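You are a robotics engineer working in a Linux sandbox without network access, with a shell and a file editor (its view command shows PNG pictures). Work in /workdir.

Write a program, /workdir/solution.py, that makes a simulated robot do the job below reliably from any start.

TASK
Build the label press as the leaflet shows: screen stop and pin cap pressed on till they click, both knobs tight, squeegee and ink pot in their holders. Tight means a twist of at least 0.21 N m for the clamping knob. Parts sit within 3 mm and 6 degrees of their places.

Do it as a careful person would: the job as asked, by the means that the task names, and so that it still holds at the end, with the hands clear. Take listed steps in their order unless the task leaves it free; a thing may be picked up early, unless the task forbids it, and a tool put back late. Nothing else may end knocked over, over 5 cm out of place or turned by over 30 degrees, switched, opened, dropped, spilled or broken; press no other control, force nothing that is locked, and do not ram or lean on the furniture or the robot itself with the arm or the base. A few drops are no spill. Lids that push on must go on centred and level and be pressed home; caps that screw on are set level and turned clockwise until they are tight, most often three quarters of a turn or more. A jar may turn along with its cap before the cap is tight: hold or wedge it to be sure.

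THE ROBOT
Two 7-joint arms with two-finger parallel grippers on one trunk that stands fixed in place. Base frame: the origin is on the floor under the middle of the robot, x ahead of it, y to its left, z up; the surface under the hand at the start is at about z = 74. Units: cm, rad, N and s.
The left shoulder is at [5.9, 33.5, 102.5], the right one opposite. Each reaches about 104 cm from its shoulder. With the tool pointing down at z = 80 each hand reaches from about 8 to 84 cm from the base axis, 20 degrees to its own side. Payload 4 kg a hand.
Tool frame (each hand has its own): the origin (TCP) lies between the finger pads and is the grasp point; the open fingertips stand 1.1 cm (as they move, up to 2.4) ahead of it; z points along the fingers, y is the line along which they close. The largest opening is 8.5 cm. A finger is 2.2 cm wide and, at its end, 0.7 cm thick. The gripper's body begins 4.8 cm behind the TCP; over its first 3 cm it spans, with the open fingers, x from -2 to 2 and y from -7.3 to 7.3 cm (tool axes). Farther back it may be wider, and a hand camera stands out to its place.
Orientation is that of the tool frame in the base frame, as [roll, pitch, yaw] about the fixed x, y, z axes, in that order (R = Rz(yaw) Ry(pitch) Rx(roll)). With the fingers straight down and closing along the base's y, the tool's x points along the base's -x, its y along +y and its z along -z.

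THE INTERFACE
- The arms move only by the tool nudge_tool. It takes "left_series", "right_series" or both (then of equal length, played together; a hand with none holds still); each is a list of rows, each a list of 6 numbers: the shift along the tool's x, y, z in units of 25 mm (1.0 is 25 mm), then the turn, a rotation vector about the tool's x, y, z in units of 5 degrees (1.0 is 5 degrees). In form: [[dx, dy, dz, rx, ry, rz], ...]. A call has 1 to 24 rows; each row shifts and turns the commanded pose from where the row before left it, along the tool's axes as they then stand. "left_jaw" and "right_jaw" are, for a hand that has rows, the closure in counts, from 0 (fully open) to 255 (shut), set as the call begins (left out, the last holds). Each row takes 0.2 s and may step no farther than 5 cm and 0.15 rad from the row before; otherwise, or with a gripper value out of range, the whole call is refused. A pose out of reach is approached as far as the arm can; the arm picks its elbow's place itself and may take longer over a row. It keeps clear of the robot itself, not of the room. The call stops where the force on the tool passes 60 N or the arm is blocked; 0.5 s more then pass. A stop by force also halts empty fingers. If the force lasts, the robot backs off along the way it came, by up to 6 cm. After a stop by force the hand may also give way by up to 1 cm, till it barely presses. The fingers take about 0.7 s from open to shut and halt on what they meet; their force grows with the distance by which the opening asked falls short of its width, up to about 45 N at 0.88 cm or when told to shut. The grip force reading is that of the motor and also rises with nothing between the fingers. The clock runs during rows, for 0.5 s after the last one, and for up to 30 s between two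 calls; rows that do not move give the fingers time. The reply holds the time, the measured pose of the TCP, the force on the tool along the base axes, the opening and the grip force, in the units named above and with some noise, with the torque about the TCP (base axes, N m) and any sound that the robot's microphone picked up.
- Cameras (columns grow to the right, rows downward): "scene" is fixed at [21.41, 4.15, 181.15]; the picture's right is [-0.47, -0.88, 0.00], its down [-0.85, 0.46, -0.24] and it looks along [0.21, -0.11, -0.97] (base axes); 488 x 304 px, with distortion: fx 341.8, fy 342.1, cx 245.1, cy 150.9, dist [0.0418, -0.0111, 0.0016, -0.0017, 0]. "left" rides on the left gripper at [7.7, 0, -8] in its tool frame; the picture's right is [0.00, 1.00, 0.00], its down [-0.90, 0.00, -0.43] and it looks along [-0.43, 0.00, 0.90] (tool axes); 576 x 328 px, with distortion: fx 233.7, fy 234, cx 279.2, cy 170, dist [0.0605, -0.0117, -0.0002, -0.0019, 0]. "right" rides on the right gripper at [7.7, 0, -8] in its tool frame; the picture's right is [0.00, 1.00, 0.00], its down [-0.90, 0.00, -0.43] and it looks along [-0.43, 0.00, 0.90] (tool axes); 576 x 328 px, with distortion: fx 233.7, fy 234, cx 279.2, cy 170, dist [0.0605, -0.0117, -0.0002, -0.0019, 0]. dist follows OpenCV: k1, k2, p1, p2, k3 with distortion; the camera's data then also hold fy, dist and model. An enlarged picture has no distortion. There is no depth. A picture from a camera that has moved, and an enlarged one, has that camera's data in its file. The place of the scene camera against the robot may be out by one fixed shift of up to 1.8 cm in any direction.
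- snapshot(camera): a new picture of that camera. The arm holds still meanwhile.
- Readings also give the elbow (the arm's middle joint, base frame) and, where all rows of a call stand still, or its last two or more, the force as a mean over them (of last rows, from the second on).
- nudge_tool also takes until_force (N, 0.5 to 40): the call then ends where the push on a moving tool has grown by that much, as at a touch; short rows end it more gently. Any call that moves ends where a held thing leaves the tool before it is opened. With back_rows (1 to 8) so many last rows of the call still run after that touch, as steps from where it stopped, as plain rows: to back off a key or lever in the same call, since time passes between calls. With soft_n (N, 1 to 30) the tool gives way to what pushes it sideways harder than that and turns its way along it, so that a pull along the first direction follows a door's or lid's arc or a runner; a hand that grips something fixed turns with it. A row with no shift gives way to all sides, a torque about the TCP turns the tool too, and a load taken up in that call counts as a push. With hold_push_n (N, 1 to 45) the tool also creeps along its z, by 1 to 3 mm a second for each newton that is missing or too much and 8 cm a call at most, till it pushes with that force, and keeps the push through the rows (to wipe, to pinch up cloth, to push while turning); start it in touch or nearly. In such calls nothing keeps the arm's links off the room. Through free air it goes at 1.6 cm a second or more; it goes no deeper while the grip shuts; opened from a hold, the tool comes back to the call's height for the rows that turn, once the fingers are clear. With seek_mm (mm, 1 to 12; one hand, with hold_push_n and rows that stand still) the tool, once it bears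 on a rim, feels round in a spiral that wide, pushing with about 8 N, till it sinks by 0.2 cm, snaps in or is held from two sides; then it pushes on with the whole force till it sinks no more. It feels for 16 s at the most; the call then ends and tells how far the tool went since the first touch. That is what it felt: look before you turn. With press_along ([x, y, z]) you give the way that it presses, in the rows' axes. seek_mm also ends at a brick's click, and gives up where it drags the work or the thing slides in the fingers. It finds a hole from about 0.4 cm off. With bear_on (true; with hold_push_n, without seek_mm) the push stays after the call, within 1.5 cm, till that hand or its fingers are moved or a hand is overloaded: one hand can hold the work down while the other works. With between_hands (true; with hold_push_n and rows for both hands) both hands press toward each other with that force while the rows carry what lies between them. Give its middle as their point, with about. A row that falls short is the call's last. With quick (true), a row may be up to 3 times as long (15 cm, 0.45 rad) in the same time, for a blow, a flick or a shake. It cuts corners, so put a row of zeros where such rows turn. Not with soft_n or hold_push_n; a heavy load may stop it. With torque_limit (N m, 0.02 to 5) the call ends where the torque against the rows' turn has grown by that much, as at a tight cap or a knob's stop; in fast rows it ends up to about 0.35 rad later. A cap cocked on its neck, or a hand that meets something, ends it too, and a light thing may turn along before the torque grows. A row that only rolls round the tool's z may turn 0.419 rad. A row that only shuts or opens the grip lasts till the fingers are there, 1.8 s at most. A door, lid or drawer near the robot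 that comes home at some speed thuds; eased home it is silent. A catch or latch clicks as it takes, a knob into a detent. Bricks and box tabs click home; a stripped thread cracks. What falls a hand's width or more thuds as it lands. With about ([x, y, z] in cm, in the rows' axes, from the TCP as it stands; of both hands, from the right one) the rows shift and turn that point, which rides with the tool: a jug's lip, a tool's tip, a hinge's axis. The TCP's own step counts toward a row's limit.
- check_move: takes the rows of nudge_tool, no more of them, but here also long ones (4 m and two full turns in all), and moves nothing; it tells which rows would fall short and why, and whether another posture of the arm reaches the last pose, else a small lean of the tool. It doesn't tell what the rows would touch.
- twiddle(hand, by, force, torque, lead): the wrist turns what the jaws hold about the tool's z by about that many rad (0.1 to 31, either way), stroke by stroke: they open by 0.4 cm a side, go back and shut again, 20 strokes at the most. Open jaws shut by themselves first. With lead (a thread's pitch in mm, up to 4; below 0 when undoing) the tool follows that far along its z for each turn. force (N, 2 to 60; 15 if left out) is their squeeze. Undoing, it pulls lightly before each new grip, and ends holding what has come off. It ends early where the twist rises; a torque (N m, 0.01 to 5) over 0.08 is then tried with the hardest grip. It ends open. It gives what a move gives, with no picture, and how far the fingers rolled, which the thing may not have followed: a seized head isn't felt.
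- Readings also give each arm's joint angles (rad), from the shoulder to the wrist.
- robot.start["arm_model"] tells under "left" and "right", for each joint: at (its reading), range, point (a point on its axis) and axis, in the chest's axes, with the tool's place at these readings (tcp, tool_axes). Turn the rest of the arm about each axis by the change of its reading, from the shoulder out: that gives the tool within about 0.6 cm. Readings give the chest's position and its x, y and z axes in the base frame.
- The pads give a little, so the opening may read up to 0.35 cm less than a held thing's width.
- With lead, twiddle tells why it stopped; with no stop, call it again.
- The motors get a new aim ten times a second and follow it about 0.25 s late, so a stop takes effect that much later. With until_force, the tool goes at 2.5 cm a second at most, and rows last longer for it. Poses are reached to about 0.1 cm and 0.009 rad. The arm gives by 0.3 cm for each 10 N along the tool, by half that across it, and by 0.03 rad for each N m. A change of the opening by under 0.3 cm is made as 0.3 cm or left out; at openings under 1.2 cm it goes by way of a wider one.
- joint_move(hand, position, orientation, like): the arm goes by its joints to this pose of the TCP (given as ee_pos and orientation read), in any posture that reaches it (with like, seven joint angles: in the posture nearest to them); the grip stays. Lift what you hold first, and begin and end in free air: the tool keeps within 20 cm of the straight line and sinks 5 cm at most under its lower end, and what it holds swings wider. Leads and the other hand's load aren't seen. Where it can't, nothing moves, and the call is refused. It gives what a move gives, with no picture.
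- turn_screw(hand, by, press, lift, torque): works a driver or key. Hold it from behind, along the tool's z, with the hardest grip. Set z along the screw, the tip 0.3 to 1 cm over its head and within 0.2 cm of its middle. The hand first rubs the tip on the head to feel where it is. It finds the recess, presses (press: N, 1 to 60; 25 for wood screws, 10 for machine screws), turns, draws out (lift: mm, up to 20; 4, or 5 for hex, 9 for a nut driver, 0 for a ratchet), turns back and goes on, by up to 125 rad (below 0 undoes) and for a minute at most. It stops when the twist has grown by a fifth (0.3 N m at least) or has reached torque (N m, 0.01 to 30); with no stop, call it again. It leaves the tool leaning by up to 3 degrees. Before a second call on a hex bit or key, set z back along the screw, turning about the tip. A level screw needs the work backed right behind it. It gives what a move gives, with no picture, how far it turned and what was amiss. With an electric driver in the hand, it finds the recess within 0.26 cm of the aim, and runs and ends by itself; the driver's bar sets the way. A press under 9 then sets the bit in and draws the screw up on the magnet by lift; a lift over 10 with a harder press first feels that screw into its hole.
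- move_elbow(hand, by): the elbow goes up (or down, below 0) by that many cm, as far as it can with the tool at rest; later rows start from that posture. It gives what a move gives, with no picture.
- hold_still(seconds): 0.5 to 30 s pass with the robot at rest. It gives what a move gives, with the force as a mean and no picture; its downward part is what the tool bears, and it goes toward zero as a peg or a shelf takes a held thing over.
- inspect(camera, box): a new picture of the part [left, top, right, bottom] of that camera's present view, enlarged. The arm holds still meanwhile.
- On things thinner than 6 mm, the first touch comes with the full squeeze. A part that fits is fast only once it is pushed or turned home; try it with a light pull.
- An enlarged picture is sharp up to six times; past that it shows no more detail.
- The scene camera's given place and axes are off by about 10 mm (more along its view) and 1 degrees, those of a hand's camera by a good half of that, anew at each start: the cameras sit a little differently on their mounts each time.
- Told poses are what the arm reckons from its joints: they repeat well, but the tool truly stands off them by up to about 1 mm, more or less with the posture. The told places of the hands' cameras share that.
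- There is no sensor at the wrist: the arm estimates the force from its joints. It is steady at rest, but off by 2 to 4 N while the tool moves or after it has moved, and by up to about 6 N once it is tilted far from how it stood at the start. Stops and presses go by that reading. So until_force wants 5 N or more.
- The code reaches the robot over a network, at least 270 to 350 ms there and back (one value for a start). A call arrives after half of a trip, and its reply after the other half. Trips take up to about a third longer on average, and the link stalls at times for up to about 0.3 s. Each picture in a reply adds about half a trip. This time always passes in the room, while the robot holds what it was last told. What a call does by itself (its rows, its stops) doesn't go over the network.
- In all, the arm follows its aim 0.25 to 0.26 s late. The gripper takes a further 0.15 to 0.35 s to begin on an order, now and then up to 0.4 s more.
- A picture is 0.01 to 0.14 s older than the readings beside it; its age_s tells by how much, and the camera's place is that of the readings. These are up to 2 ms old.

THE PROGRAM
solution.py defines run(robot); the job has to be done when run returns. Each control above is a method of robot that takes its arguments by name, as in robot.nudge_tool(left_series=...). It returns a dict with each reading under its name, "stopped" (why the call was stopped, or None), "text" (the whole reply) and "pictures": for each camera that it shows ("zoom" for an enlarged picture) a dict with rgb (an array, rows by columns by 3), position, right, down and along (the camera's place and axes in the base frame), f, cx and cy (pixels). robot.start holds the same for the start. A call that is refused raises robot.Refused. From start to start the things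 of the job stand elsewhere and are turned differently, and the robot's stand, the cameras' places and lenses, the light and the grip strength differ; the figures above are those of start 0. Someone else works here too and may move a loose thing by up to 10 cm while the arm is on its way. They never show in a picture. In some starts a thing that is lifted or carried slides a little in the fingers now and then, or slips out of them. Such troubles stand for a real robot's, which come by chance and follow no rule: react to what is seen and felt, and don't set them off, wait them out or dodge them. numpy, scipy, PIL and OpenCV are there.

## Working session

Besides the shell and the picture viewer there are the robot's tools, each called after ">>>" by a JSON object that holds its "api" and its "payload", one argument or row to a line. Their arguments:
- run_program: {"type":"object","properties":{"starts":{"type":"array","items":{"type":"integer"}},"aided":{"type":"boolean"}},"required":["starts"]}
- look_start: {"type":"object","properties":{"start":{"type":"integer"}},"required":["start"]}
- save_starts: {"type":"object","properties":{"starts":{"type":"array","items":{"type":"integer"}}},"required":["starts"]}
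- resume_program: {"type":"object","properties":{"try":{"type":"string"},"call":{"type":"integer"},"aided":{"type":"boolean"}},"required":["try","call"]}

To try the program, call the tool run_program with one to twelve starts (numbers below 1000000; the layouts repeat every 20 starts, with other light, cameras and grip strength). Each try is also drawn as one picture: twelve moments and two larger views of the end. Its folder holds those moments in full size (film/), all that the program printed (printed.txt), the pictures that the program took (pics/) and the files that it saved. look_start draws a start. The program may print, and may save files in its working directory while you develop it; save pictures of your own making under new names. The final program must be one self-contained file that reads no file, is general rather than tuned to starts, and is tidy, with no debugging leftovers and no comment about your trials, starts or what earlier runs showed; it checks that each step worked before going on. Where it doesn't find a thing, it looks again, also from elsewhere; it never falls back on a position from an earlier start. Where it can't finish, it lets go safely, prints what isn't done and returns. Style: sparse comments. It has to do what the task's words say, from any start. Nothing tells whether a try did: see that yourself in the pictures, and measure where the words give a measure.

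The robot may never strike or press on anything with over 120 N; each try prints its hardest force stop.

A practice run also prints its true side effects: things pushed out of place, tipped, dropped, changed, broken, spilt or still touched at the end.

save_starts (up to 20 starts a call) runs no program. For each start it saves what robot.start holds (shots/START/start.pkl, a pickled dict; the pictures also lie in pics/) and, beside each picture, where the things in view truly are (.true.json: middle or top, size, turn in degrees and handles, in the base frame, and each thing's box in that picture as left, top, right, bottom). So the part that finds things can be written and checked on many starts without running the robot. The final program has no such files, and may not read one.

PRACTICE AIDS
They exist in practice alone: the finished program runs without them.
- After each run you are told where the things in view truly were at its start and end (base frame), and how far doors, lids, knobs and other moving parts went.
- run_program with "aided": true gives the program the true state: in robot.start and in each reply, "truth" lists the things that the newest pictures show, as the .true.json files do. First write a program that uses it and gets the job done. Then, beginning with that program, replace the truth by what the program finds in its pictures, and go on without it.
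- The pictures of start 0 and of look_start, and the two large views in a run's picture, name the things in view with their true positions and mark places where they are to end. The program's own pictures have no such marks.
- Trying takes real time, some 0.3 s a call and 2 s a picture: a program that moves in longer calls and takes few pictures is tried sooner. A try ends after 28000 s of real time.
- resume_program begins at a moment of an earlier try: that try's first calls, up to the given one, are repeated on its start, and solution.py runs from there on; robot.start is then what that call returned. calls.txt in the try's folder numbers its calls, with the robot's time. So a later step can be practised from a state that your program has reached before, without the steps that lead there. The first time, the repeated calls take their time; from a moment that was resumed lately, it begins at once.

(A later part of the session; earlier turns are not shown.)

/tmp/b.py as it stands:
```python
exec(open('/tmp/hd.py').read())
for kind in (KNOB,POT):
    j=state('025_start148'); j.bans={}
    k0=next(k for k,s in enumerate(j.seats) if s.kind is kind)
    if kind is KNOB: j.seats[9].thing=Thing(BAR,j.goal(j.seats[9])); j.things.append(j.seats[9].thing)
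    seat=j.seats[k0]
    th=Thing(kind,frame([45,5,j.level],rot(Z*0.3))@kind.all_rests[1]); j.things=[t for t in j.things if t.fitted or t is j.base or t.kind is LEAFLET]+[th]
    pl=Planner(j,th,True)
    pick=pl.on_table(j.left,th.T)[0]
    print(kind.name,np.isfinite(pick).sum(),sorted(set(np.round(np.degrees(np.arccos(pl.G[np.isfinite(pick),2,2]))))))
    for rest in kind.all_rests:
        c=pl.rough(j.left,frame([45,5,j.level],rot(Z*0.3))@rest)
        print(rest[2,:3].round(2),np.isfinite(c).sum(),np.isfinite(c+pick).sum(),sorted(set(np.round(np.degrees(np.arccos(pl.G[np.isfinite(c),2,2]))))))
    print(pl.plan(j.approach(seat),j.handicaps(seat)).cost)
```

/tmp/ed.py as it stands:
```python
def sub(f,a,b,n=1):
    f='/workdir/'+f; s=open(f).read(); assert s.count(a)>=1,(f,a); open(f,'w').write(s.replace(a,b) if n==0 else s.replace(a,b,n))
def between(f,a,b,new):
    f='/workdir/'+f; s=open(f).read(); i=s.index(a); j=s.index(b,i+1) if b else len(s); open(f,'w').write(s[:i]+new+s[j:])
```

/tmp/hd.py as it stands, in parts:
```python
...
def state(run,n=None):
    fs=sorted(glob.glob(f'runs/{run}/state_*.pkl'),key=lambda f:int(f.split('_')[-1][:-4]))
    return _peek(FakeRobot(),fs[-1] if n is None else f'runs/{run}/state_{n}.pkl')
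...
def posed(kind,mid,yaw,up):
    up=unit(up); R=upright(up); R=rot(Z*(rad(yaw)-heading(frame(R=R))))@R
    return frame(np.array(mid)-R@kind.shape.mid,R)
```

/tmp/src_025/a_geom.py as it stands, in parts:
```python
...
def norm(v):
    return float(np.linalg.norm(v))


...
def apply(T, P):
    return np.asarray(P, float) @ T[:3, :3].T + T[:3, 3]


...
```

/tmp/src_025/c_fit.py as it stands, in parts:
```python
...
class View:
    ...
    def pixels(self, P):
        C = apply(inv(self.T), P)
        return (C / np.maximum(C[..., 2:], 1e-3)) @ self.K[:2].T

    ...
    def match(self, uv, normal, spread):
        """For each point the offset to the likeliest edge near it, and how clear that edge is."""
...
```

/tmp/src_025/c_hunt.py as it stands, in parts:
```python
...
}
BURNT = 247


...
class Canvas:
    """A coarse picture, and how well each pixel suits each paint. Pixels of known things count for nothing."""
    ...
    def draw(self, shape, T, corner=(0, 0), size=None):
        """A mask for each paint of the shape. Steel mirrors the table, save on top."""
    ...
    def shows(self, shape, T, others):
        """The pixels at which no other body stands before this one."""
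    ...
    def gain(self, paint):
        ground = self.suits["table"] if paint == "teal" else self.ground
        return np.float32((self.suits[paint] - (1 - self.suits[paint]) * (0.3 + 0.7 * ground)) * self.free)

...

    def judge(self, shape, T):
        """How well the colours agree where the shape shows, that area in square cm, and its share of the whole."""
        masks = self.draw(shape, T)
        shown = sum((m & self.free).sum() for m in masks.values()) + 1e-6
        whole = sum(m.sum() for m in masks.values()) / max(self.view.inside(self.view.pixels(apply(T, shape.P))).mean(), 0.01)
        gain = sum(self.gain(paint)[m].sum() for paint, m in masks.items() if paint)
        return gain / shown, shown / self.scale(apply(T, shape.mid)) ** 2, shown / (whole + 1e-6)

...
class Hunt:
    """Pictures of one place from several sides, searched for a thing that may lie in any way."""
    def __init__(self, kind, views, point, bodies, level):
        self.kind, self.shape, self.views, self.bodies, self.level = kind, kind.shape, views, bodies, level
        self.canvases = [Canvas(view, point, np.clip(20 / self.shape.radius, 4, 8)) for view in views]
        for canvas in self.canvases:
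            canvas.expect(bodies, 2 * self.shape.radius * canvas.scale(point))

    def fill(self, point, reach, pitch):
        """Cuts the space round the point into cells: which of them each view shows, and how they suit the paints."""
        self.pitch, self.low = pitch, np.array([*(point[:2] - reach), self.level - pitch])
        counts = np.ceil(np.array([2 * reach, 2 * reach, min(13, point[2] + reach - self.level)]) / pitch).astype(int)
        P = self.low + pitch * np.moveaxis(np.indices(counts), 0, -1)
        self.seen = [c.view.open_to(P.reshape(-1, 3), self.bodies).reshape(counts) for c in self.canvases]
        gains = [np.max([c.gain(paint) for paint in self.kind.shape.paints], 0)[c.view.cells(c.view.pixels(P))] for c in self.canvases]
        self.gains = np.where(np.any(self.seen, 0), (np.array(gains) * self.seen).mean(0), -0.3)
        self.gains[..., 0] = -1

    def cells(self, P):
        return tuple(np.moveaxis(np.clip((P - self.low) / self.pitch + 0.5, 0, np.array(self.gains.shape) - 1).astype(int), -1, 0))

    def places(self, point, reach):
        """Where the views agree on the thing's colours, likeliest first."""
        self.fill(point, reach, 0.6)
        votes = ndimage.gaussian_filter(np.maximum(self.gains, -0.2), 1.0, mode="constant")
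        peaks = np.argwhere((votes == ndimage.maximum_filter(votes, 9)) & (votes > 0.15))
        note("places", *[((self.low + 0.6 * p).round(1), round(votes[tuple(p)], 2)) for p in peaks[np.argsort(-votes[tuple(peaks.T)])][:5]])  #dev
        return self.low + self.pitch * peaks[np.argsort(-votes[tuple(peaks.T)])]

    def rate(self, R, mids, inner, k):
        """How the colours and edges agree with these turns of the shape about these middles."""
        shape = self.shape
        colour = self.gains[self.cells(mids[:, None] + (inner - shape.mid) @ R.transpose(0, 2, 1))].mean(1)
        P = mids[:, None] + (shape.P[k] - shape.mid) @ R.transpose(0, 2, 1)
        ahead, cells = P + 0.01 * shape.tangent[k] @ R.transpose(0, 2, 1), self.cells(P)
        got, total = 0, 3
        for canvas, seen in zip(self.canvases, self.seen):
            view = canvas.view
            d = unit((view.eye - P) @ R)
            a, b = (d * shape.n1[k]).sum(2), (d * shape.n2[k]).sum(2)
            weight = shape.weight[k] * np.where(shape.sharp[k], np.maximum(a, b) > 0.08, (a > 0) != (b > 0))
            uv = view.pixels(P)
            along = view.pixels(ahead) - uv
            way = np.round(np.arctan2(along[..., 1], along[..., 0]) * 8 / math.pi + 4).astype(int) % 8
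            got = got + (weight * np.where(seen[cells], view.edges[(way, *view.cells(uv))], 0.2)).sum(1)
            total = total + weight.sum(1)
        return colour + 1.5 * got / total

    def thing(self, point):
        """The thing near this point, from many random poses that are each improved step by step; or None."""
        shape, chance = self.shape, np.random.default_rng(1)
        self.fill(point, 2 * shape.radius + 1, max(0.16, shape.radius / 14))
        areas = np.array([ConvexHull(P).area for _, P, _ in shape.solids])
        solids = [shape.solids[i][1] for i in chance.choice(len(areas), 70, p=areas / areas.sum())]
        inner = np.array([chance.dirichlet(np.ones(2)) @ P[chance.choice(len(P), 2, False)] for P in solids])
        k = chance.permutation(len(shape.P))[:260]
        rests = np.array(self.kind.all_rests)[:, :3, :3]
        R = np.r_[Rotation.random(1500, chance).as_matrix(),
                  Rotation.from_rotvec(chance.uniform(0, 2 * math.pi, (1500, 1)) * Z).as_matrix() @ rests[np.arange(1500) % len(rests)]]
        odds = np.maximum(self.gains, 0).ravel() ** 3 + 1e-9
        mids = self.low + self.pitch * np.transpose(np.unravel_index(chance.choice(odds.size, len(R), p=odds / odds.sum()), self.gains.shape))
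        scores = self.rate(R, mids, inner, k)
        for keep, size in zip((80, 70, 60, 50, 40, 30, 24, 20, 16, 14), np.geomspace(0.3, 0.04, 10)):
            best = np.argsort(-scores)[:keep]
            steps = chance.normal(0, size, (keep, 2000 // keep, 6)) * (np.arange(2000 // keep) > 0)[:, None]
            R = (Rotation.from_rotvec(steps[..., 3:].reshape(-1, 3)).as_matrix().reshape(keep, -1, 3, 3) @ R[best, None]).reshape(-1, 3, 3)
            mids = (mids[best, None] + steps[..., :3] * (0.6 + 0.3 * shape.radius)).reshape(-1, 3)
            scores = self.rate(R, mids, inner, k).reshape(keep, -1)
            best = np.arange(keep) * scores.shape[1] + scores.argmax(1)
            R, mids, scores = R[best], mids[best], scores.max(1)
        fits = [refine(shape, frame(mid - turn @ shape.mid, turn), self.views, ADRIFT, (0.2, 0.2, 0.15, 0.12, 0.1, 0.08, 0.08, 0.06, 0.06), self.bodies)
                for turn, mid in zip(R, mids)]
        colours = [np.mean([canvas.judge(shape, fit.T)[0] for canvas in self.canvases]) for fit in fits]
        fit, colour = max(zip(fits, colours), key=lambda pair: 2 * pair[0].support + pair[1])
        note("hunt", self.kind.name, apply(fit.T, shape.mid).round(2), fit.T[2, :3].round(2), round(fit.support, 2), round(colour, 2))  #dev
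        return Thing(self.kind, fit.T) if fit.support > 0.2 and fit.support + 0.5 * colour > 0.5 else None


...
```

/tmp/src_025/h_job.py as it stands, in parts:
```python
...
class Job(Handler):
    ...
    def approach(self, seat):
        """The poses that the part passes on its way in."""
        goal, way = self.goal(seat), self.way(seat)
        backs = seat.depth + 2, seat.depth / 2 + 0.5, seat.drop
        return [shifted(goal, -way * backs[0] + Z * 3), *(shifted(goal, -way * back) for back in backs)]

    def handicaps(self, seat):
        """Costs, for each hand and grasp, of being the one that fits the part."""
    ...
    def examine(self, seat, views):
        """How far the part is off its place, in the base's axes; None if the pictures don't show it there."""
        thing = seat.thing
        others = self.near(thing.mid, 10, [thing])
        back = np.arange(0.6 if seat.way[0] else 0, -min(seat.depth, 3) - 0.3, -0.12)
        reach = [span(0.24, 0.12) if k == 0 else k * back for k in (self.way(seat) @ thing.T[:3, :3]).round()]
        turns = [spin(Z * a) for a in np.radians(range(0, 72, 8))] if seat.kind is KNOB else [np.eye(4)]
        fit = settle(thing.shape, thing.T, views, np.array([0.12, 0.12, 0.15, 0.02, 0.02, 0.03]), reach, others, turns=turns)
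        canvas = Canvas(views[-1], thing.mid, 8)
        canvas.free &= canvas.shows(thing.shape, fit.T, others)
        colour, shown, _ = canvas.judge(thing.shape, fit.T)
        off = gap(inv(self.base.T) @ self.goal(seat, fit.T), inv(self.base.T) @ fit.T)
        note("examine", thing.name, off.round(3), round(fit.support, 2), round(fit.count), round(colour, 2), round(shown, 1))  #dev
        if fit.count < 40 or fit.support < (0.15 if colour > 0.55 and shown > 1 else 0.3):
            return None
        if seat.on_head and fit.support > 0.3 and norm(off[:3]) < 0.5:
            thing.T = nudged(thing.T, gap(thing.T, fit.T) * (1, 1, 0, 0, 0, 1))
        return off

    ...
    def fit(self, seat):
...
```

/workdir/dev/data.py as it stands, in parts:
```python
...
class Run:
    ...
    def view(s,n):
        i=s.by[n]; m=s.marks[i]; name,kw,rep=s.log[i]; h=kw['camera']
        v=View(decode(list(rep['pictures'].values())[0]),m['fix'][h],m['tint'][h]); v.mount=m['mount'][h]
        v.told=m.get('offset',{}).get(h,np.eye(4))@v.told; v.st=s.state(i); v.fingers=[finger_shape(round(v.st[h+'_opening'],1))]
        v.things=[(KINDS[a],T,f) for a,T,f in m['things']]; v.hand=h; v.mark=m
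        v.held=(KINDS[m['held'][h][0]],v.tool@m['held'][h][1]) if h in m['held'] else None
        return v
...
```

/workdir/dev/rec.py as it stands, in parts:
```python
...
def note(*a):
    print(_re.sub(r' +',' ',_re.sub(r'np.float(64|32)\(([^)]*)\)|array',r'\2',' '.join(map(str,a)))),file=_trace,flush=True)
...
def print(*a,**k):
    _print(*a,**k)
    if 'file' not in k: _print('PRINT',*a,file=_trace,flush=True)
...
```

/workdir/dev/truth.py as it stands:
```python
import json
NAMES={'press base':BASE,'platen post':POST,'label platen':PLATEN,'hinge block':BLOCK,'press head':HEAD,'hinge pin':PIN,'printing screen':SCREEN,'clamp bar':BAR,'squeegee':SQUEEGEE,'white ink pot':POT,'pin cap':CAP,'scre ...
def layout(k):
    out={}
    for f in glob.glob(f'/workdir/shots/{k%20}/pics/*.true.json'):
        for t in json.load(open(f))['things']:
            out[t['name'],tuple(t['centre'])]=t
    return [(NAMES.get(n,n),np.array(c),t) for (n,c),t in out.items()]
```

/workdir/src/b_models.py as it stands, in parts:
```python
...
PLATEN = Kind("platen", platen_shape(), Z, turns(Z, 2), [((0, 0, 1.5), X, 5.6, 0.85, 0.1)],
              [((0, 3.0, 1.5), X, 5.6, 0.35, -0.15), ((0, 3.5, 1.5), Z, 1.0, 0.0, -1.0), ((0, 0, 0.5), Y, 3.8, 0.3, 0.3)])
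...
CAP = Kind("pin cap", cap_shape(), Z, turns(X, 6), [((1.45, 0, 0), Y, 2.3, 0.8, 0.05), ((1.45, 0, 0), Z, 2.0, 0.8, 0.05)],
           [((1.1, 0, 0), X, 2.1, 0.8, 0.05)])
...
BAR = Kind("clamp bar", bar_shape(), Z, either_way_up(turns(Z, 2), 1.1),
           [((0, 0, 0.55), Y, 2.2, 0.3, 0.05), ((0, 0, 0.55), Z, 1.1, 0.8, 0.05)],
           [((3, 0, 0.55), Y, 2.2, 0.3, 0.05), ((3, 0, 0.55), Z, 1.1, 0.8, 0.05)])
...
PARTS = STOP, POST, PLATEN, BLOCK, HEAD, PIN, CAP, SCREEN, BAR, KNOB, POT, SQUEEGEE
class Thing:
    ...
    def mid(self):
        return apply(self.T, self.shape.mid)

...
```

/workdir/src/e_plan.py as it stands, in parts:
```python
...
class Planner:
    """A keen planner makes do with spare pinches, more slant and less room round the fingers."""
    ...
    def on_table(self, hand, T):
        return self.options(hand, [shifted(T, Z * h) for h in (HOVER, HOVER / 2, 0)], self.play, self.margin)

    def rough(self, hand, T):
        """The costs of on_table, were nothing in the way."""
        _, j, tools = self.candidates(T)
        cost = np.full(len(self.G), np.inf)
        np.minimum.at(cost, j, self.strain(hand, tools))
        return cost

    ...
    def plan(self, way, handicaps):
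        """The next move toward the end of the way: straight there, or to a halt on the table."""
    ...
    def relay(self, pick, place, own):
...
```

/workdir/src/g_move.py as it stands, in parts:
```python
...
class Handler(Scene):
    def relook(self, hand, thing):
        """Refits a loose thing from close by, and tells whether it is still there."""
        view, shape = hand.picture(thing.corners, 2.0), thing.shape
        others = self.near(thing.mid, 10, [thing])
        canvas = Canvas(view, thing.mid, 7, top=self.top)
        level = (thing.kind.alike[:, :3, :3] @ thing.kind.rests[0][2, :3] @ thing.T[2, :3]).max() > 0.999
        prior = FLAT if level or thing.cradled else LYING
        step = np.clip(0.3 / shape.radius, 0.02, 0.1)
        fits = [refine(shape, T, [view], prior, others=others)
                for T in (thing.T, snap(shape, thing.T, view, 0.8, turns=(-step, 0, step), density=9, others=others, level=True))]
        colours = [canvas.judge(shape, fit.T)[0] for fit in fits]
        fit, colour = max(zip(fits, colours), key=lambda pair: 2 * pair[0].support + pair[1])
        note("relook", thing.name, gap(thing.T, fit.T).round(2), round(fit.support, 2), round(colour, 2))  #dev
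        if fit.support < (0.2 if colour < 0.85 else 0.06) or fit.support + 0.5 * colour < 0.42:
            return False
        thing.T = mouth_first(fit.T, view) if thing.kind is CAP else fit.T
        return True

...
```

```bash
cd /workdir && cat > /tmp/p.py <<'EOF'
exec(open('/tmp/ed.py').read())
f='src/e_plan.py'
between(f,'    def relay(',None,'''    def relay(self, pick, place, own):
        """The best first halt on a way over up to three: its cost, its pose, and the costs and turns of the grasps there."""
        halts, hands = list(self.halts()), self.job.hands
        if not halts:
            return None
        M, checked = np.array([[self.rough(hand, T) for hand in hands] for T in halts]), {}
        for attempt in range(26):
            onward = place
            for _ in range(3):
                rest = (M + own + onward).min((1, 2))
                onward = np.minimum(place, (M + rest[:, None, None] + 2.5).min(0))
            total = (pick + M).min((1, 2)) + rest
            k = total.argmin() if attempt < 25 else min(checked, key=total.__getitem__)
            if total[k] == np.inf:
                return None
            if k in checked:
                note("relay", total[k].round(2), halts[k][:3, 3].round(1), halts[k][2, :3].round(2))  #dev
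                return total[k], halts[k], M[k], checked[k]
            M[k], checked[k] = map(np.array, zip(*[self.on_table(hand, halts[k]) for hand in hands]))
''')
EOF
python3 /tmp/p.py; ./build.sh dev; python3 /tmp/b.py | sed 's/np.float64//g' | tail -3;  cat > /tmp/a.py <<'EOF'
exec(open('/tmp/hd.py').read())
import time,re
for r,kind,a in (('140',CAP,([67.86,-15.7,75.09],-87,[-0.01,0.87,0.49])),('147',CAP,([25.51,-23.04,75.08],116,[-1,0.01,0.02])),('148',BAR,([44.25,-26.02,81.47],-95,[0,1,0])),('142',PLATEN,([66.37,-15.54,77.05],-90,[-0.84,-0.01,-0.55]))):
    r='025_start'+r
    j=state(r); j.bans={}
    T=posed(kind,*a)
    th=Thing(kind,T); j.things=[t for t in j.things if t.kind is not kind]+[th]
    print(r,kind.name,th.mid.round(1),T[2,:3].round(2))
    seat=next(s for s in j.seats if s.kind is kind and not s.done)
    for keen in (True,):
        try:
            t=time.time(); p=Planner(j,th,keen).plan(j.approach(seat),j.handicaps(seat)); print('   ',round(p.cost,2),p.hand.name,p.width,p.final,round(time.time()-t,1))
        except Trouble as e: print(e)
EOF
python3 /tmp/a.py
```

```text
2670 solution.py
plan ink pot True [96 96] [ 8 64] [inf inf]
relay 5.87 [41.8 1.6 75.7] [0.99 0.1 0.03]
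8.374566073789964
025_start140 pin cap [ 67.9 -15.7  75.1] [-0.01  0.87  0.49]
plan pin cap True [ 0 72] [ 0 96] [inf inf]
relay 3.69 [41.9 11. 74.9] [0. 0. 1.]
    6.19 right 2.1 False 2.0
025_start147 pin cap [ 25.5 -23.   75.1] [-1.    0.01  0.02]
plan pin cap True [124 94] [ 0 96] [inf inf]
relay 4.77 [51.2 2.1 74.9] [0. 0. 1.]
    7.27 left 2.3 False 7.0
025_start148 clamp bar [ 44.2 -26.   81.5] [0. 1. 0.]
plan clamp bar True [16 68] [4 4] [inf inf]
relay 9.15 [40.5 8.2 78.4] [1. 0. 0.]
    11.65 right 1.1 False 3.4
025_start142 platen [ 66.4 -15.5  77. ] [-0.84 -0.01 -0.55]
plan platen True [38 38] [40 40] [inf inf]
relay 7.44 [45.3 17.9 78.9] [ 0. -1. 0.]
    9.94 right 1.0 False 2.8
```

```bash
cd /workdir && cat > /tmp/p.py <<'EOF'
exec(open('/tmp/ed.py').read())
f='src/c_hunt.py'
sub(f,'''        self.canvases = [Canvas(view, point, np.clip(20 / self.shape.radius, 4, 8)) for view in views]
''','''        self.paints = self.shape.paints
        self.telling = [k for k, paint in enumerate(self.paints) if paint in VIVID] or list(range(len(self.paints)))
        self.canvases = [Canvas(view, point, np.clip(20 / self.shape.radius, 4, 8)) for view in views]
''')
sub(f,'BURNT = 247\n','VIVID = "orange", "red", "pink", "blue", "green"\nBURNT = 247\n')
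sub(f,'''        gains = [np.max([c.gain(paint) for paint in self.kind.shape.paints], 0)[c.view.cells(c.view.pixels(P))] for c in self.canvases]
        self.gains = np.where(np.any(self.seen, 0), (np.array(gains) * self.seen).mean(0), -0.3)
        self.gains[..., 0] = -1
''','''        seen = np.array(self.seen)[..., None]
        gains = [np.dstack([c.gain(paint) for paint in self.paints])[c.view.cells(c.view.pixels(P))] for c in self.canvases]
        self.gains = np.where(seen.any(0), (np.array(gains) * seen).mean(0), -0.3)
        self.gains[:, :, 0] = -1
''')
sub(f,"np.array(self.gains.shape) - 1)","np.array(self.gains.shape[:3]) - 1)")
sub(f,"ndimage.gaussian_filter(np.maximum(self.gains, -0.2), 1.0","ndimage.gaussian_filter(self.gains[..., self.telling].max(3, initial=-0.2), 1.0")
sub(f,'''    def rate(self, R, mids, inner, k):''','''    def rate(self, R, mids, inner, paints, k):''')
sub(f,"colour = self.gains[self.cells(mids[:, None] + (inner - shape.mid) @ R.transpose(0, 2, 1))].mean(1)","colour = self.gains[(*self.cells(mids[:, None] + (inner - shape.mid) @ R.transpose(0, 2, 1)), paints)].mean(1)")
sub(f,'''        solids = [shape.solids[i][1] for i in chance.choice(len(areas), 70, p=areas / areas.sum())]
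        inner = np.array([chance.dirichlet(np.ones(2)) @ P[chance.choice(len(P), 2, False)] for P in solids])
''','''        solids = [shape.solids[i] for i in chance.choice(len(areas), 70, p=areas / areas.sum())]
        inner = np.array([chance.dirichlet(np.ones(2)) @ P[chance.choice(len(P), 2, False)] for _, P, _ in solids])
        paints = [self.paints.index(paint) for _, _, paint in solids]
''')
sub(f,'''        odds = np.maximum(self.gains, 0).ravel() ** 3 + 1e-9
        mids = self.low + self.pitch * np.transpose(np.unravel_index(chance.choice(odds.size, len(R), p=odds / odds.sum()), self.gains.shape))
        scores = self.rate(R, mids, inner, k)
''','''        odds = self.gains[..., self.telling].max(3, initial=0) ** 3 + 1e-9
        cells = np.unravel_index(chance.choice(odds.size, len(R), p=odds.ravel() / odds.sum()), odds.shape)
        anchors = chance.choice(inner[np.isin(paints, self.telling)], len(R)) - shape.mid
        mids = self.low + self.pitch * np.transpose(cells) - (R @ anchors[..., None])[..., 0]
        scores = self.rate(R, mids, inner, paints, k)
''')
sub(f,"scores = self.rate(R, mids, inner, k).reshape(keep, -1)","scores = self.rate(R, mids, inner, paints, k).reshape(keep, -1)")
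EOF
python3 /tmp/p.py; ./build.sh dev; ls dev; cat dev/env.py; grep -l "Hunt(" dev/* /tmp/*.py 2>/dev/null
```

```text
2677 solution.py
base.pkl
data.py
drop.py
env.py
fix0.pkl
goto0.py
kin0.py
lib0.py
m_base.py
m_parts.py
ortho.py
prep.pkl
prep.py
rec.py
t_id2.py
t_ident.py
tools.py
truth.py
x_scan.py
x_survey.py
import glob as _g
note=lambda *a:None
for _f in sorted(_g.glob('/workdir/src/*.py')): exec(compile(open(_f).read(),_f,'exec'))
for _f in ('tools','data'): exec(compile(open(f'/workdir/dev/{_f}.py').read(),_f,'exec'))
np.set_printoptions(precision=3,suppress=True,linewidth=170)
/tmp/p2.py
```

```bash
cd /workdir && cat /tmp/v.py; cat dev/t_id2.py | head -40; for r in 145 150 142; do grep -n -B14 "^places" runs/025_start$r/trace.txt | grep "snap\|places" | head -4 | cut -c1-100; done; grep -B30 "^hunt" runs/025_start142/trace.txt | grep "insp\|^hunt" | head -10 | cut -c1-100
```

```text
exec(open('dev/env.py').read())
R=Run(sys.argv[1]); ns=[int(a) for a in sys.argv[4:]]
if not ns or ns[0]<0: ns=sorted(R.by)[ns[0]:]
save('a.png',[overlay(R.view(n),float(sys.argv[3]),1.2) for n in ns],int(sys.argv[2]),1,[str(n) for n in ns])
exec(open('dev/env.py').read()); exec(open('dev/truth.py').read())
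from multiprocessing import Pool
ONLY=[NAMES[n] for n in NAMES if any(a in n for a in sys.argv[2].split(','))] if len(sys.argv)>2 else None
def one(d):
    R=Run(d); k=int(d.split('start')[1]); L=layout(k); out=[]
    ns=[]
    for l in R.trace:
        if l.startswith('plan'): break
        p=l.split()
        if l.startswith('tune left'): ns=[]
        if len(p)>2 and p[2]=='insp': ns.append(int(p[1]))
    for n in ns:
        if n not in R.by: continue
        v=R.view(n); c=v.on_level((v.w/2,v.h/2),75.5)
        kind,at,t=min(L,key=lambda x:norm((x[1]-c)[:2]))
        if norm((at-c)[:2])>4 or kind in(BASE,LEAFLET) or (ONLY and kind not in ONLY): continue
        if any(norm(apply(T,kk.shape.mid)-at)<1.5 for kk,T,f in v.things): continue
        bodies=[(kk.shape,T) for kk,T,f in v.things]; lv=v.mark['level']
        cv=Canvas(v,at,7,bodies,v.mark['top'])
        r=kind.shape.radius+0.5
        area=np.zeros(cv.free.shape,np.uint8); cv2.fillConvexPoly(area,cv2.convexHull(np.int32(cv.view.pixels(at+np.c_[circle(r,16),np.zeros(16)]))),1); area=area>0
        patch=np.any([b&area for b in cv.blobs(lv,0.8)]+[area&False],0)
        rows=[]
        global note
        note=lambda *a: rows.append(a[1:]) if a[0]=='cand' else None
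        th=cv.identify({**dict.fromkeys([*PARTS,STAND,FULL_CRADLE],1),CRADLE:0.87},patch,lv,PARTS if 'U' in sys.argv[1] else (),[b for b in bodies if norm(apply(b[1],b[0].mid)-at)<10+b[0].radius])
        want=FULL_CRADLE if kind is PIN else kind
        good=[x for x in rows if x[0]==want.name and norm((x[1]-at)[:2])<0.7 and abs(x[1][2]-at[2])<0.35+0.5*(kind is PIN)]
        bad=[x for x in rows if not any(x is g for g in good) and (x[0]!=want.name or abs(x[1][2]-at[2])>0.35+0.5*(kind is PIN))]
        g=max(good,key=lambda x:x[2],default=None); b=max(bad,key=lambda x:x[2],default=None)
        ok=th is not None and th.kind is want and norm((th.mid-at)[:2])<0.7 and abs(th.mid[2]-at[2])<0.35+0.5*(kind is PIN)
        out.append((d,n,want.name,ok,th and th.name,g and g[2:],b and (b[0],*b[2:])))
    return out
if __name__=='__main__':
    ds=[os.path.basename(d) for d in sorted(glob.glob('runs/*_start*')) if os.path.exists(d+'/marks.pkl') and os.path.exists(d+'/trace.txt') and int(d[5:8])>=8 and 'tune left' in open(d+'/trace.txt').read()] if (os:=__import__('os')) else 0
    res=sum(Pool(2).map(one,ds,1),[]); pickle.dump(res,open('/tmp/id2.pkl','wb'))
    f=lambda t: t and ' '.join(x if isinstance(x,str) else '%.2f'%x for x in t)
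    for r in res:
        if not r[3] or (r[6] and r[5] and r[6][1]>0.8*r[5][0]): print(r[0],r[1],r[2],r[3],'->',r[4],'| good',f(r[5]),'| rival',f(r[6]))
    print(sum(r[3] for r in res),'of',len(res))
459- # 435 snap right 
462- # 440 snap right 
465- # 445 snap right 
468- # 450 snap right 
416- # 386 snap right 
421- # 392 snap right 
424- # 397 snap right 
429- # 405 snap right 
212- # 223 snap right 
215- # 228 snap right 
218- # 233 snap right 
220- # 237 snap right 
 # 215 insp right [85, 112, 463, 328]
 # 224 insp right [224, 120, 332, 182]
 # 241 insp right [120, 82, 429, 258]
 # 246 insp right [101, 70, 435, 260]
 # 250 insp right [104, 72, 441, 264]
 # 255 insp right [106, 71, 446, 265]
hunt platen [ 66.37 -15.54 77.05] [-0.84 -0.01 -0.55] 0.39 0.13
 # 259 insp right [112, 79, 437, 264]
 # 264 insp right [102, 69, 436, 260]
 # 268 insp right [103, 70, 444, 264]
```

```bash
cd /workdir && cat > /tmp/th.py <<'EOF'
exec(open('dev/env.py').read())
import re,time
from multiprocessing import Pool
KN={k.name:k for k in PARTS}
def cases():
    out=[]
    for d in sorted(glob.glob('runs/02[1-9]_start*')+glob.glob('runs/03*_start*')):
        if not os.path.exists(d+'/marks.pkl'): continue
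        pics=[];cnt={}
        for l in open(d+'/trace.txt'):
            p=l.split()
            if len(p)>2 and p[0]=='#' and p[2] in('snap','insp'): pics.append((int(p[1]),p[2]))
            m=re.match(r'hunt ([a-z ]+) \[([^\]]*)\] \[([^\]]*)\] (\S+) (\S+)',l)
            if m:
                cnt[m[1]]=cnt.get(m[1],0)+1
                if cnt[m[1]]<=4: out.append((os.path.basename(d),m[1],[n for n,_ in pics[-4:]],np.array(m[2].split(),float),m[3],m[4],m[5]))
    return out
def one(c):
    d,name,ns,mid,up,s,col=c
    global note
    rows=[]; note=lambda *a: rows.append(a)
    R=Run(d); vs=[R.view(n) for n in ns if n in R.by]
    if len(vs)<2: return None
    v=vs[-1]; bodies=[(k.shape,T) for k,T,f in v.things if norm(apply(T,k.shape.mid)-mid)<25+k.shape.radius]
    t=time.time(); th=Hunt(KN[name],vs,mid,bodies,v.mark['level']).thing(mid)
    r=rows[-1]
    return '%s %s was %s [%s] %s %s | now %s %s %s %s %s'%(d[9:],name,mid.round(1),up,s,col,r[2].round(1),r[3],r[4],round(float(r[5]),2),th is not None)
if __name__=='__main__':
    import os
    for r in Pool(2).imap(one,[c for c in cases() if len(sys.argv)<2 or c[1] in sys.argv[1]]):
        if r: print(re.sub(' +',' ',r),flush=True)
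EOF
sed -i '1a import os' /tmp/th.py; OMP_NUM_THREADS=1 timeout 560 python3 /tmp/th.py
```

```text
113 platen was [ 21.1 -35.7 77. ] [0.82 0.28 0.51] 0.1 0.4 | now [ 21.2 -34.9 76. ] [-0.68 -0.1 0.73] 0.13 0.39 False
113 platen was [ 21.9 -36. 75.3] [ 0.01 -0.18 0.98] 0.14 0.37 | now [ 21.8 -36.1 75.6] [-0.52 -0.03 0.86] 0.15 0.38 False
113 platen was [ 26.4 -10.4 76.7] [-0.96 0.09 0.25] 0.24 0.2 | now [ 25.4 -11.7 76.4] [-0.21 -0.52 0.83] 0.24 0.26 False
113 platen was [82.5 47.4 82.6] [-0.11 -0.19 -0.97] 0.05 0.56 | now [80.9 46.9 83.4] [-0.6 -0.75 -0.28] 0.06 0.42 False
114 platen post was [44.4 -2.8 76. ] [ 0.01 -0.01 1. ] 0.6 0.55 | now [44.4 -2.8 76. ] [-0. -0.01 1. ] 0.62 0.55 True
114 pin cap was [ 49. -43.9 75. ] [-0.01 0. -1. ] 0.75 0.59 | now [ 49. -43.9 75. ] [-0.01 0. 1. ] 0.74 0.59 True
114 pin cap was [ 48.7 -44.6 74.9] [-0.01 -0.87 0.5 ] 0.75 0.61 | now [ 48.7 -44.6 74.9] [-0.01 0. 1. ] 0.75 0.61 True
114 pin cap was [ 48.8 -44.6 75. ] [-0.01 0.87 -0.5 ] 0.72 0.61 | now [ 48.8 -44.6 75. ] [-0.01 -0.87 -0.5 ] 0.72 0.61 True
114 pin cap was [ 48.9 -44. 75. ] [0.01 0. 1. ] 0.81 0.6 | now [ 48.9 -44. 75. ] [0.01 0. 1. ] 0.81 0.6 True
118 knob was [ 20.2 -37.7 75.1] [0.01 0. 1. ] 0.58 0.53 | now [ 20.1 -37.6 75.1] [-0.01 -0.03 1. ] 0.52 0.48 True
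114 pin cap was [ 49. -44. 75.] [-0. 0. 1.] 0.7 0.61 | now [ 49. -44. 75.] [-0. -0.87 0.5 ] 0.7 0.61 True
114 squeegee was [49.6 25.7 74.8] [ 1. 0. -0.02] 0.63 0.65 | now [49.6 25.7 74.8] [ 1. 0. -0.02] 0.63 0.65 True
114 squeegee was [49.7 25.7 74.8] [ 1. 0.01 -0.02] 0.49 0.65 | now [49.7 25.7 74.8] [ 1. 0.01 -0.02] 0.49 0.65 True
114 squeegee was [49.6 25.7 74.8] [ 1. 0. -0.02] 0.56 0.65 | now [49.7 25.7 74.8] [ 1. 0. -0.02] 0.55 0.65 True
114 squeegee was [49.6 25.7 74.8] [ 1. 0. -0.02] 0.59 0.65 | now [49.6 25.7 74.8] [ 1. 0. -0.02] 0.59 0.65 True
132 hinge block was [ 35.3 -36. 74.8] [-1. 0.01 -0. ] 0.78 0.74 | now [ 35.3 -36. 74.8] [ 1. -0.01 -0. ] 0.78 0.74 True
132 hinge pin was [58.9 48. 81.7] [0.93 0.04 0.35] 0.15 0.49 | now [64.8 47. 82.1] [0.36 0.65 0.67] 0.14 0.44 False
132 hinge pin was [79.6 24.9 85.6] [ 0.12 0.44 -0.89] 0.26 0.06 | now [85.3 18.2 78.1] [-0.23 -0.48 0.85] 0.35 -0.01 False
132 hinge pin was [44.9 48.9 81.8] [ 0.83 -0.55 0.11] 0.22 0.26 | now [48.4 55.3 74.6] [-0.08 0.33 0.94] 0.19 0.53 False
132 hinge pin was [15.9 -8.2 74.1] [0. 0.54 0.84] 0.34 0.36 | now [15.9 -5.9 74.2] [-0.01 0.94 0.33] 0.34 0.36 True
134 pin cap was [ 49.1 -44.1 75. ] [ 0.01 -0.87 -0.5 ] 0.78 0.64 | now [ 49.1 -44.1 75. ] [-0.01 0.87 0.5 ] 0.78 0.64 True
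140 screen stop was [ 51.9 -16. 75.6] [-0.39 -0.92 0.01] 0.61 0.5 | now [ 51.9 -16. 75.6] [0.71 0.7 0.02] 0.6 0.52 True
140 pin cap was [ 67.9 -15.7 75.1] [-0.02 -0. 1. ] 0.83 0.62 | now [ 67.9 -15.7 75. ] [0.02 0. 1. ] 0.83 0.61 True
140 pin cap was [ 67.9 -15.7 75. ] [0.01 0.87 0.49] 0.65 0.62 | now [ 67.9 -15.7 75. ] [0.01 0.87 0.49] 0.65 0.62 True
140 pin cap was [ 67.8 -15.7 75.1] [-0.02 -0.01 1. ] 0.79 0.63 | now [ 67.8 -15.7 75.1] [ 0.02 -0.87 -0.5 ] 0.79 0.63 True
140 pin cap was [ 67.9 -15.7 75.1] [ 0.01 -0.87 0.49] 0.75 0.63 | now [ 67.9 -15.7 75.1] [0.01 0.86 0.51] 0.75 0.62 True
141 platen post was [ 47. -19.5 81.2] [ 0.01 -0.02 1. ] 0.52 0.65 | now [ 46.9 -19.5 81.2] [ 0.01 -0.02 1. ] 0.53 0.65 True
141 clamp bar was [ 37. -14.6 81.8] [-0.01 -0.06 1. ] 0.52 0.75 | now [ 37. -14.6 81.8] [-0. -0.08 1. ] 0.56 0.74 True
142 platen was [ 66.4 -15.5 77. ] [-0.84 -0.01 -0.55] 0.39 0.13 | now [ 67.2 -15.6 76.5] [-0.84 0. 0.55] 0.38 0.19 False
142 platen was [ 66.3 -15.5 77.2] [-0.86 -0.04 -0.51] 0.33 0.09 | now [ 66.4 -15.5 77. ] [-0.84 -0. -0.55] 0.46 0.0 False
142 platen was [86.9 40.3 86.7] [0.57 0.04 0.82] 0.2 0.37 | now [95. 36.5 75.7] [ 0.54 -0.04 0.84] 0.33 0.19 False
142 platen was [ 20.2 -14.8 75.2] [0.63 0.04 0.77] 0.3 -0.14 | now [ 20.8 -15.6 75.8] [-0.61 0.02 -0.8 ] 0.28 -0.12 False
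143 hinge block was [ 46.7 -19.8 82.9] [-0. -0. 1.] 0.61 0.72 | now [ 46.8 -19.8 82.9] [-0.01 -0. 1. ] 0.59 0.72 True
143 ink pot was [29.2 13.1 75.6] [-0.4 0.92 -0.03] 0.14 0.35 | now [29. 13.4 76.3] [ 0.13 0.48 -0.87] 0.19 0.25 False
143 ink pot was [30.4 16.1 75.6] [-0.78 0.51 0.36] 0.17 0.37 | now [30.4 16.1 75.6] [-0.75 0.56 0.35] 0.18 0.32 False
143 ink pot was [ 30.5 -15.8 75.5] [-0.95 0.13 0.29] 0.19 0.42 | now [ 31.1 -15.6 75.9] [-0.16 0.07 -0.98] 0.17 0.36 False
143 ink pot was [31.2 0.6 76. ] [ 0.84 0.52 -0.15] 0.2 0.43 | now [31.2 0.1 76. ] [-0.61 0.78 -0.15] 0.22 0.31 False
144 press head was [ 47.2 -32.2 76.2] [0.07 0.07 0.99] 0.57 0.85 | now [ 47.2 -32.2 76.2] [0.07 0.07 0.99] 0.57 0.87 True
144 squeegee was [ 61. -31.1 75. ] [ 1. 0. -0.02] 0.55 0.71 | now [ 61. -31.1 75. ] [ 1. 0. -0.02] 0.55 0.7 True
145 hinge pin was [ 16.6 -35.2 74.3] [-0.03 -0.74 0.68] 0.29 0.16 | now [ 35. -32.5 75.7] [-0.05 0.93 -0.38] 0.47 -0.29 False
145 hinge pin was [ 16.4 -40.2 75.2] [0.14 0.75 0.64] 0.27 -0.02 | now [ 10.3 -31.5 81.8] [ 1. -0.03 -0.07] 0.19 0.06 False
145 hinge pin was [ 18.1 -35.2 78.2] [-0.07 -1. 0.05] 0.31 0.24 | now [ 35. -32.5 75.7] [-0.06 -0.15 0.99] 0.39 -0.2 False
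145 hinge pin was [ 16.6 -34.4 74.5] [-0.04 -0.56 0.83] 0.39 0.16 | now [ 35. -32.4 75.6] [-0.08 0.24 0.97] 0.43 -0.2 False
146 screen stop was [15.8 -7.7 75.3] [ 0.78 0.55 -0.32] 0.21 0.45 | now [15.8 -7.2 75.3] [ 0.77 0.55 -0.33] 0.21 0.43 False
146 screen stop was [17.3 3.4 76.5] [-0.15 -0.13 -0.98] 0.23 0.05 | now [17.6 -2.3 75.7] [0.84 0.28 0.47] 0.24 0.17 False
146 screen stop was [20.2 -5.8 76.3] [ 0.18 -0.17 -0.97] 0.21 0.21 | now [17. 1.2 78.6] [-0.87 0.49 -0.07] 0.29 0.38 False
146 screen stop was [ 16. -42.8 74.9] [ 0.87 -0.48 -0.1 ] 0.21 0.22 | now [ 16. -43.4 75.2] [-0.88 0.24 0.4 ] 0.17 0.36 False
147 platen was [ 39.8 -31.1 75.8] [0. 0.1 1. ] 0.66 0.88 | now [ 39.8 -31.1 75.8] [-0. -0.1 1. ] 0.66 0.88 True
147 hinge block was [51.6 23.7 74.8] [ 1. 0. -0.01] 0.73 0.76 | now [51.6 23.7 74.8] [ 1. 0. -0.01] 0.73 0.75 True
147 pin cap was [ 25.5 -23. 75.1] [-1. -0.01 0.03] 0.53 0.53 | now [ 25.5 -23. 75.1] [-1. 0.02 0.02] 0.53 0.54 True
147 pin cap was [ 25.5 -23. 75.1] [-1. -0.01 0.02] 0.54 0.52 | now [ 25.5 -23. 75.1] [-1. 0.01 -0.03] 0.56 0.52 True
147 pin cap was [ 25.5 -23. 75.1] [-1. 0.03 -0.01] 0.53 0.53 | now [ 25.5 -23. 75.1] [-1. 0.03 -0.01] 0.52 0.54 True
147 pin cap was [ 25.5 -23. 75. ] [ 1. -0.02 0.02] 0.52 0.54 | now [ 25.5 -23. 75. ] [-1. 0. -0.03] 0.52 0.54 True
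148 hinge block was [ 45.9 -12. 78.2] [-0. -0.01 1. ] 0.59 0.64 | now [ 45.9 -12. 78.2] [0. 0.01 1. ] 0.59 0.66 True
148 clamp bar was [ 44.3 -26. 81.4] [ 0. -1. 0.] 0.59 0.67 | now [ 44.3 -26. 81.4] [-0. 1. 0.] 0.59 0.67 True
148 clamp bar was [ 44.3 -26. 81.5] [0. 1. 0.] 0.57 0.68 | now [ 44.3 -26. 81.5] [0. 1. 0.01] 0.57 0.68 True
148 clamp bar was [ 44.2 -26. 81.4] [-0. 1. -0.03] 0.56 0.67 | now [ 44.2 -26.1 81.5] [-0.03 1. -0.02] 0.56 0.65 True
148 clamp bar was [ 44.2 -26. 81.5] [-0. 1. 0.] 0.55 0.66 | now [ 44.2 -26. 81.5] [-0. 1. 0.] 0.55 0.66 True
149 press head was [ 34.4 -16. 76.9] [ 0. -0.79 -0.61] 0.35 0.61 | now [ 34.4 -15.8 77.1] [-0. -0.72 -0.69] 0.43 0.56 True
149 press head was [ 34.5 -14.7 78. ] [-0.02 -0.92 0.39] 0.26 0.6 | now [ 34.4 -14.6 78. ] [ 0.01 -0.96 0.29] 0.24 0.67 True
149 knob was [ 21.5 -22.2 75.2] [-0.96 0.21 0.18] 0.49 0.37 | now [ 21.6 -22.3 75.2] [-0.11 0.98 0.17] 0.5 0.37 True
150 hinge pin was [16.7 -6.7 74.4] [0.05 0.93 0.37] 0.32 -0.01 | now [ 16.5 -12.5 75.3] [-0.02 0.01 1. ] 0.19 0.28 False
150 hinge pin was [ 16.1 -22.5 74.9] [-0.01 -0.59 0.81] 0.25 0.15 | now [ 16.1 -31.9 75. ] [-0.02 0.75 -0.66] 0.29 0.23 False
150 hinge pin was [ 16.7 -18.5 74.5] [-0.16 0.47 0.87] 0.28 0.08 | now [16.6 -8.6 75. ] [ 0.04 0.9 -0.44] 0.36 0.06 False
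150 hinge pin was [ 16. -14. 75.2] [-0.12 -0.6 0.79] 0.15 0.09 | now [16.2 -3.1 76.9] [-0.36 -0.11 -0.93] 0.15 0.11 False
```

```bash
cd /workdir && cat > /tmp/p.py <<'EOF'
exec(open('/tmp/ed.py').read())
f='src/c_hunt.py'
sub(f,'''    def judge(self, shape, T):
        """How well the colours agree where the shape shows, that area in square cm, and its share of the whole."""
        masks = self.draw(shape, T)
        shown = sum((m & self.free).sum() for m in masks.values()) + 1e-6
''','''    def judge(self, shape, T, others=None):
        """How well the colours agree where the shape shows, that area in square cm, and its share of the whole."""
        masks = self.draw(shape, T)
        free = self.free if others is None else self.free & self.shows(shape, T, others)
        shown = sum((m & free).sum() for m in masks.values()) + 1e-6
''')
sub(f,"gain = sum(self.gain(paint)[m].sum() for paint, m in masks.items() if paint)","gain = sum(self.gain(paint)[m & free].sum() for paint, m in masks.items() if paint)")
sub(f,"        colours = [np.mean([canvas.judge(shape, fit.T)[0] for canvas in self.canvases]) for fit in fits]\n",
"""        looks = np.array([[canvas.judge(shape, fit.T, self.bodies) for canvas in self.canvases] for fit in fits])
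        colours = (looks[..., 0] * looks[..., 2]).sum(1) / np.maximum(looks[..., 2].sum(1), 1.5)
""")
f='src/h_job.py'
sub(f,'''        canvas = Canvas(views[-1], thing.mid, 8)
        canvas.free &= canvas.shows(thing.shape, fit.T, others)
        colour, shown, _ = canvas.judge(thing.shape, fit.T)
''','''        colour, shown, _ = Canvas(views[-1], thing.mid, 8).judge(thing.shape, fit.T, others)
''')
f='src/g_move.py'
sub(f,"colours = [canvas.judge(shape, fit.T)[0] for fit in fits]","colours = [canvas.judge(shape, fit.T, others)[0] for fit in fits]")
EOF
python3 /tmp/p.py; ./build.sh dev; OMP_NUM_THREADS=1 timeout 560 python3 /tmp/th.py "platen,hinge pin,press head,screen stop" | cut -d' ' -f1-3,9- ; python3 /tmp/v.py 025_start142 2 1 241 246 250 255
```

```text
2677 solution.py
113 platen was [0.82 0.28 0.51] 0.1 0.4 | now [ 21.2 -34.9 76. ] [-0.68 -0.1 0.73] 0.13 0.58 False
113 platen was 0.01 -0.18 0.98] 0.14 0.37 | now [ 21.8 -36.1 75.6] [-0.52 -0.03 0.86] 0.15 0.49 False
113 platen was 0.09 0.25] 0.24 0.2 | now [ 25.4 -14.6 74.9] [-0.26 0.03 -0.97] 0.21 0.7 True
113 platen was -0.97] 0.05 0.56 | now [79.1 47.4 83.5] [-0.53 -0.49 -0.69] 0.06 0.59 False
132 hinge pin 0.04 0.35] 0.15 0.49 | now [66.3 47.2 74.2] [-0.08 0.34 0.94] 0.15 0.36 False
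132 hinge pin 0.12 0.44 -0.89] 0.26 0.06 | now [85.3 18.2 78.1] [-0.23 -0.48 0.85] 0.35 0.08 False
132 hinge pin 0.83 -0.55 0.11] 0.22 0.26 | now [43.2 49.1 82.4] [0.85 0.41 0.32] 0.21 0.28 False
132 hinge pin 0.54 0.84] 0.34 0.36 | now [15.9 -5.9 74.2] [-0.01 0.94 0.33] 0.34 0.37 True
140 screen stop [-0.39 -0.92 0.01] 0.61 0.5 | now [ 51.9 -16. 75.6] [0.71 0.7 0.02] 0.6 0.63 True
142 platen was [-0.84 -0.01 -0.55] 0.39 0.13 | now [ 67.2 -15.6 76.5] [-0.84 0. 0.55] 0.38 0.09 False
142 platen was -0.04 -0.51] 0.33 0.09 | now [ 66.4 -15.5 77. ] [-0.84 -0. -0.55] 0.46 0.02 False
142 platen was 0.82] 0.2 0.37 | now [95. 36.5 75.7] [ 0.54 -0.04 0.84] 0.33 0.15 False
142 platen was 0.04 0.77] 0.3 -0.14 | now [ 20.8 -15.6 75.8] [-0.61 0.02 -0.8 ] 0.28 0.13 False
144 press head [0.07 0.07 0.99] 0.57 0.85 | now [ 47.2 -32.2 76.2] [0.07 0.07 0.99] 0.57 0.92 True
145 hinge pin [-0.03 -0.74 0.68] 0.29 0.16 | now [ 35. -32.5 75.7] [-0.05 0.93 -0.38] 0.47 0.5 True
145 hinge pin [0.14 0.75 0.64] 0.27 -0.02 | now [ 10.3 -31.5 81.8] [ 1. -0.03 -0.07] 0.19 0.2 False
145 hinge pin [-0.07 -1. 0.05] 0.31 0.24 | now [ 35. -32.5 75.7] [-0.06 -0.15 0.99] 0.39 0.6 True
145 hinge pin [-0.04 -0.56 0.83] 0.39 0.16 | now [ 35. -32.4 75.6] [-0.08 0.24 0.97] 0.43 0.52 True
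146 screen stop 0.78 0.55 -0.32] 0.21 0.45 | now [15.8 -7.2 75.3] [ 0.77 0.55 -0.33] 0.21 0.45 False
146 screen stop -0.13 -0.98] 0.23 0.05 | now [17.6 -2.3 75.7] [0.84 0.28 0.47] 0.24 0.24 False
146 screen stop 0.18 -0.17 -0.97] 0.21 0.21 | now [17. 1.2 78.6] [-0.87 0.49 -0.07] 0.29 0.29 False
146 screen stop [ 0.87 -0.48 -0.1 ] 0.21 0.22 | now [ 16. -43.4 75.2] [-0.88 0.24 0.4 ] 0.17 0.38 False
147 platen was 0.1 1. ] 0.66 0.88 | now [ 39.8 -31.1 75.8] [-0. -0.1 1. ] 0.66 0.93 True
149 press head [ 0. -0.79 -0.61] 0.35 0.61 | now [ 34.4 -15.8 77.1] [-0. -0.72 -0.69] 0.43 0.71 True
149 press head ] [-0.02 -0.92 0.39] 0.26 0.6 | now [ 34.4 -14.6 78. ] [ 0.02 -0.95 0.31] 0.24 0.76 True
150 hinge pin 0.93 0.37] 0.32 -0.01 | now [ 16.5 -12.5 75.3] [-0.02 0.01 1. ] 0.19 0.33 False
150 hinge pin [-0.01 -0.59 0.81] 0.25 0.15 | now [ 16.1 -31.9 75. ] [-0.02 0.75 -0.66] 0.29 0.25 False
150 hinge pin [-0.16 0.47 0.87] 0.28 0.08 | now [16.6 -8.6 75. ] [ 0.04 0.9 -0.44] 0.36 0.09 False
150 hinge pin [-0.12 -0.6 0.79] 0.15 0.09 | now [15.8 5. 75.5] [-0.09 0.6 0.79] 0.19 0.06 False
```

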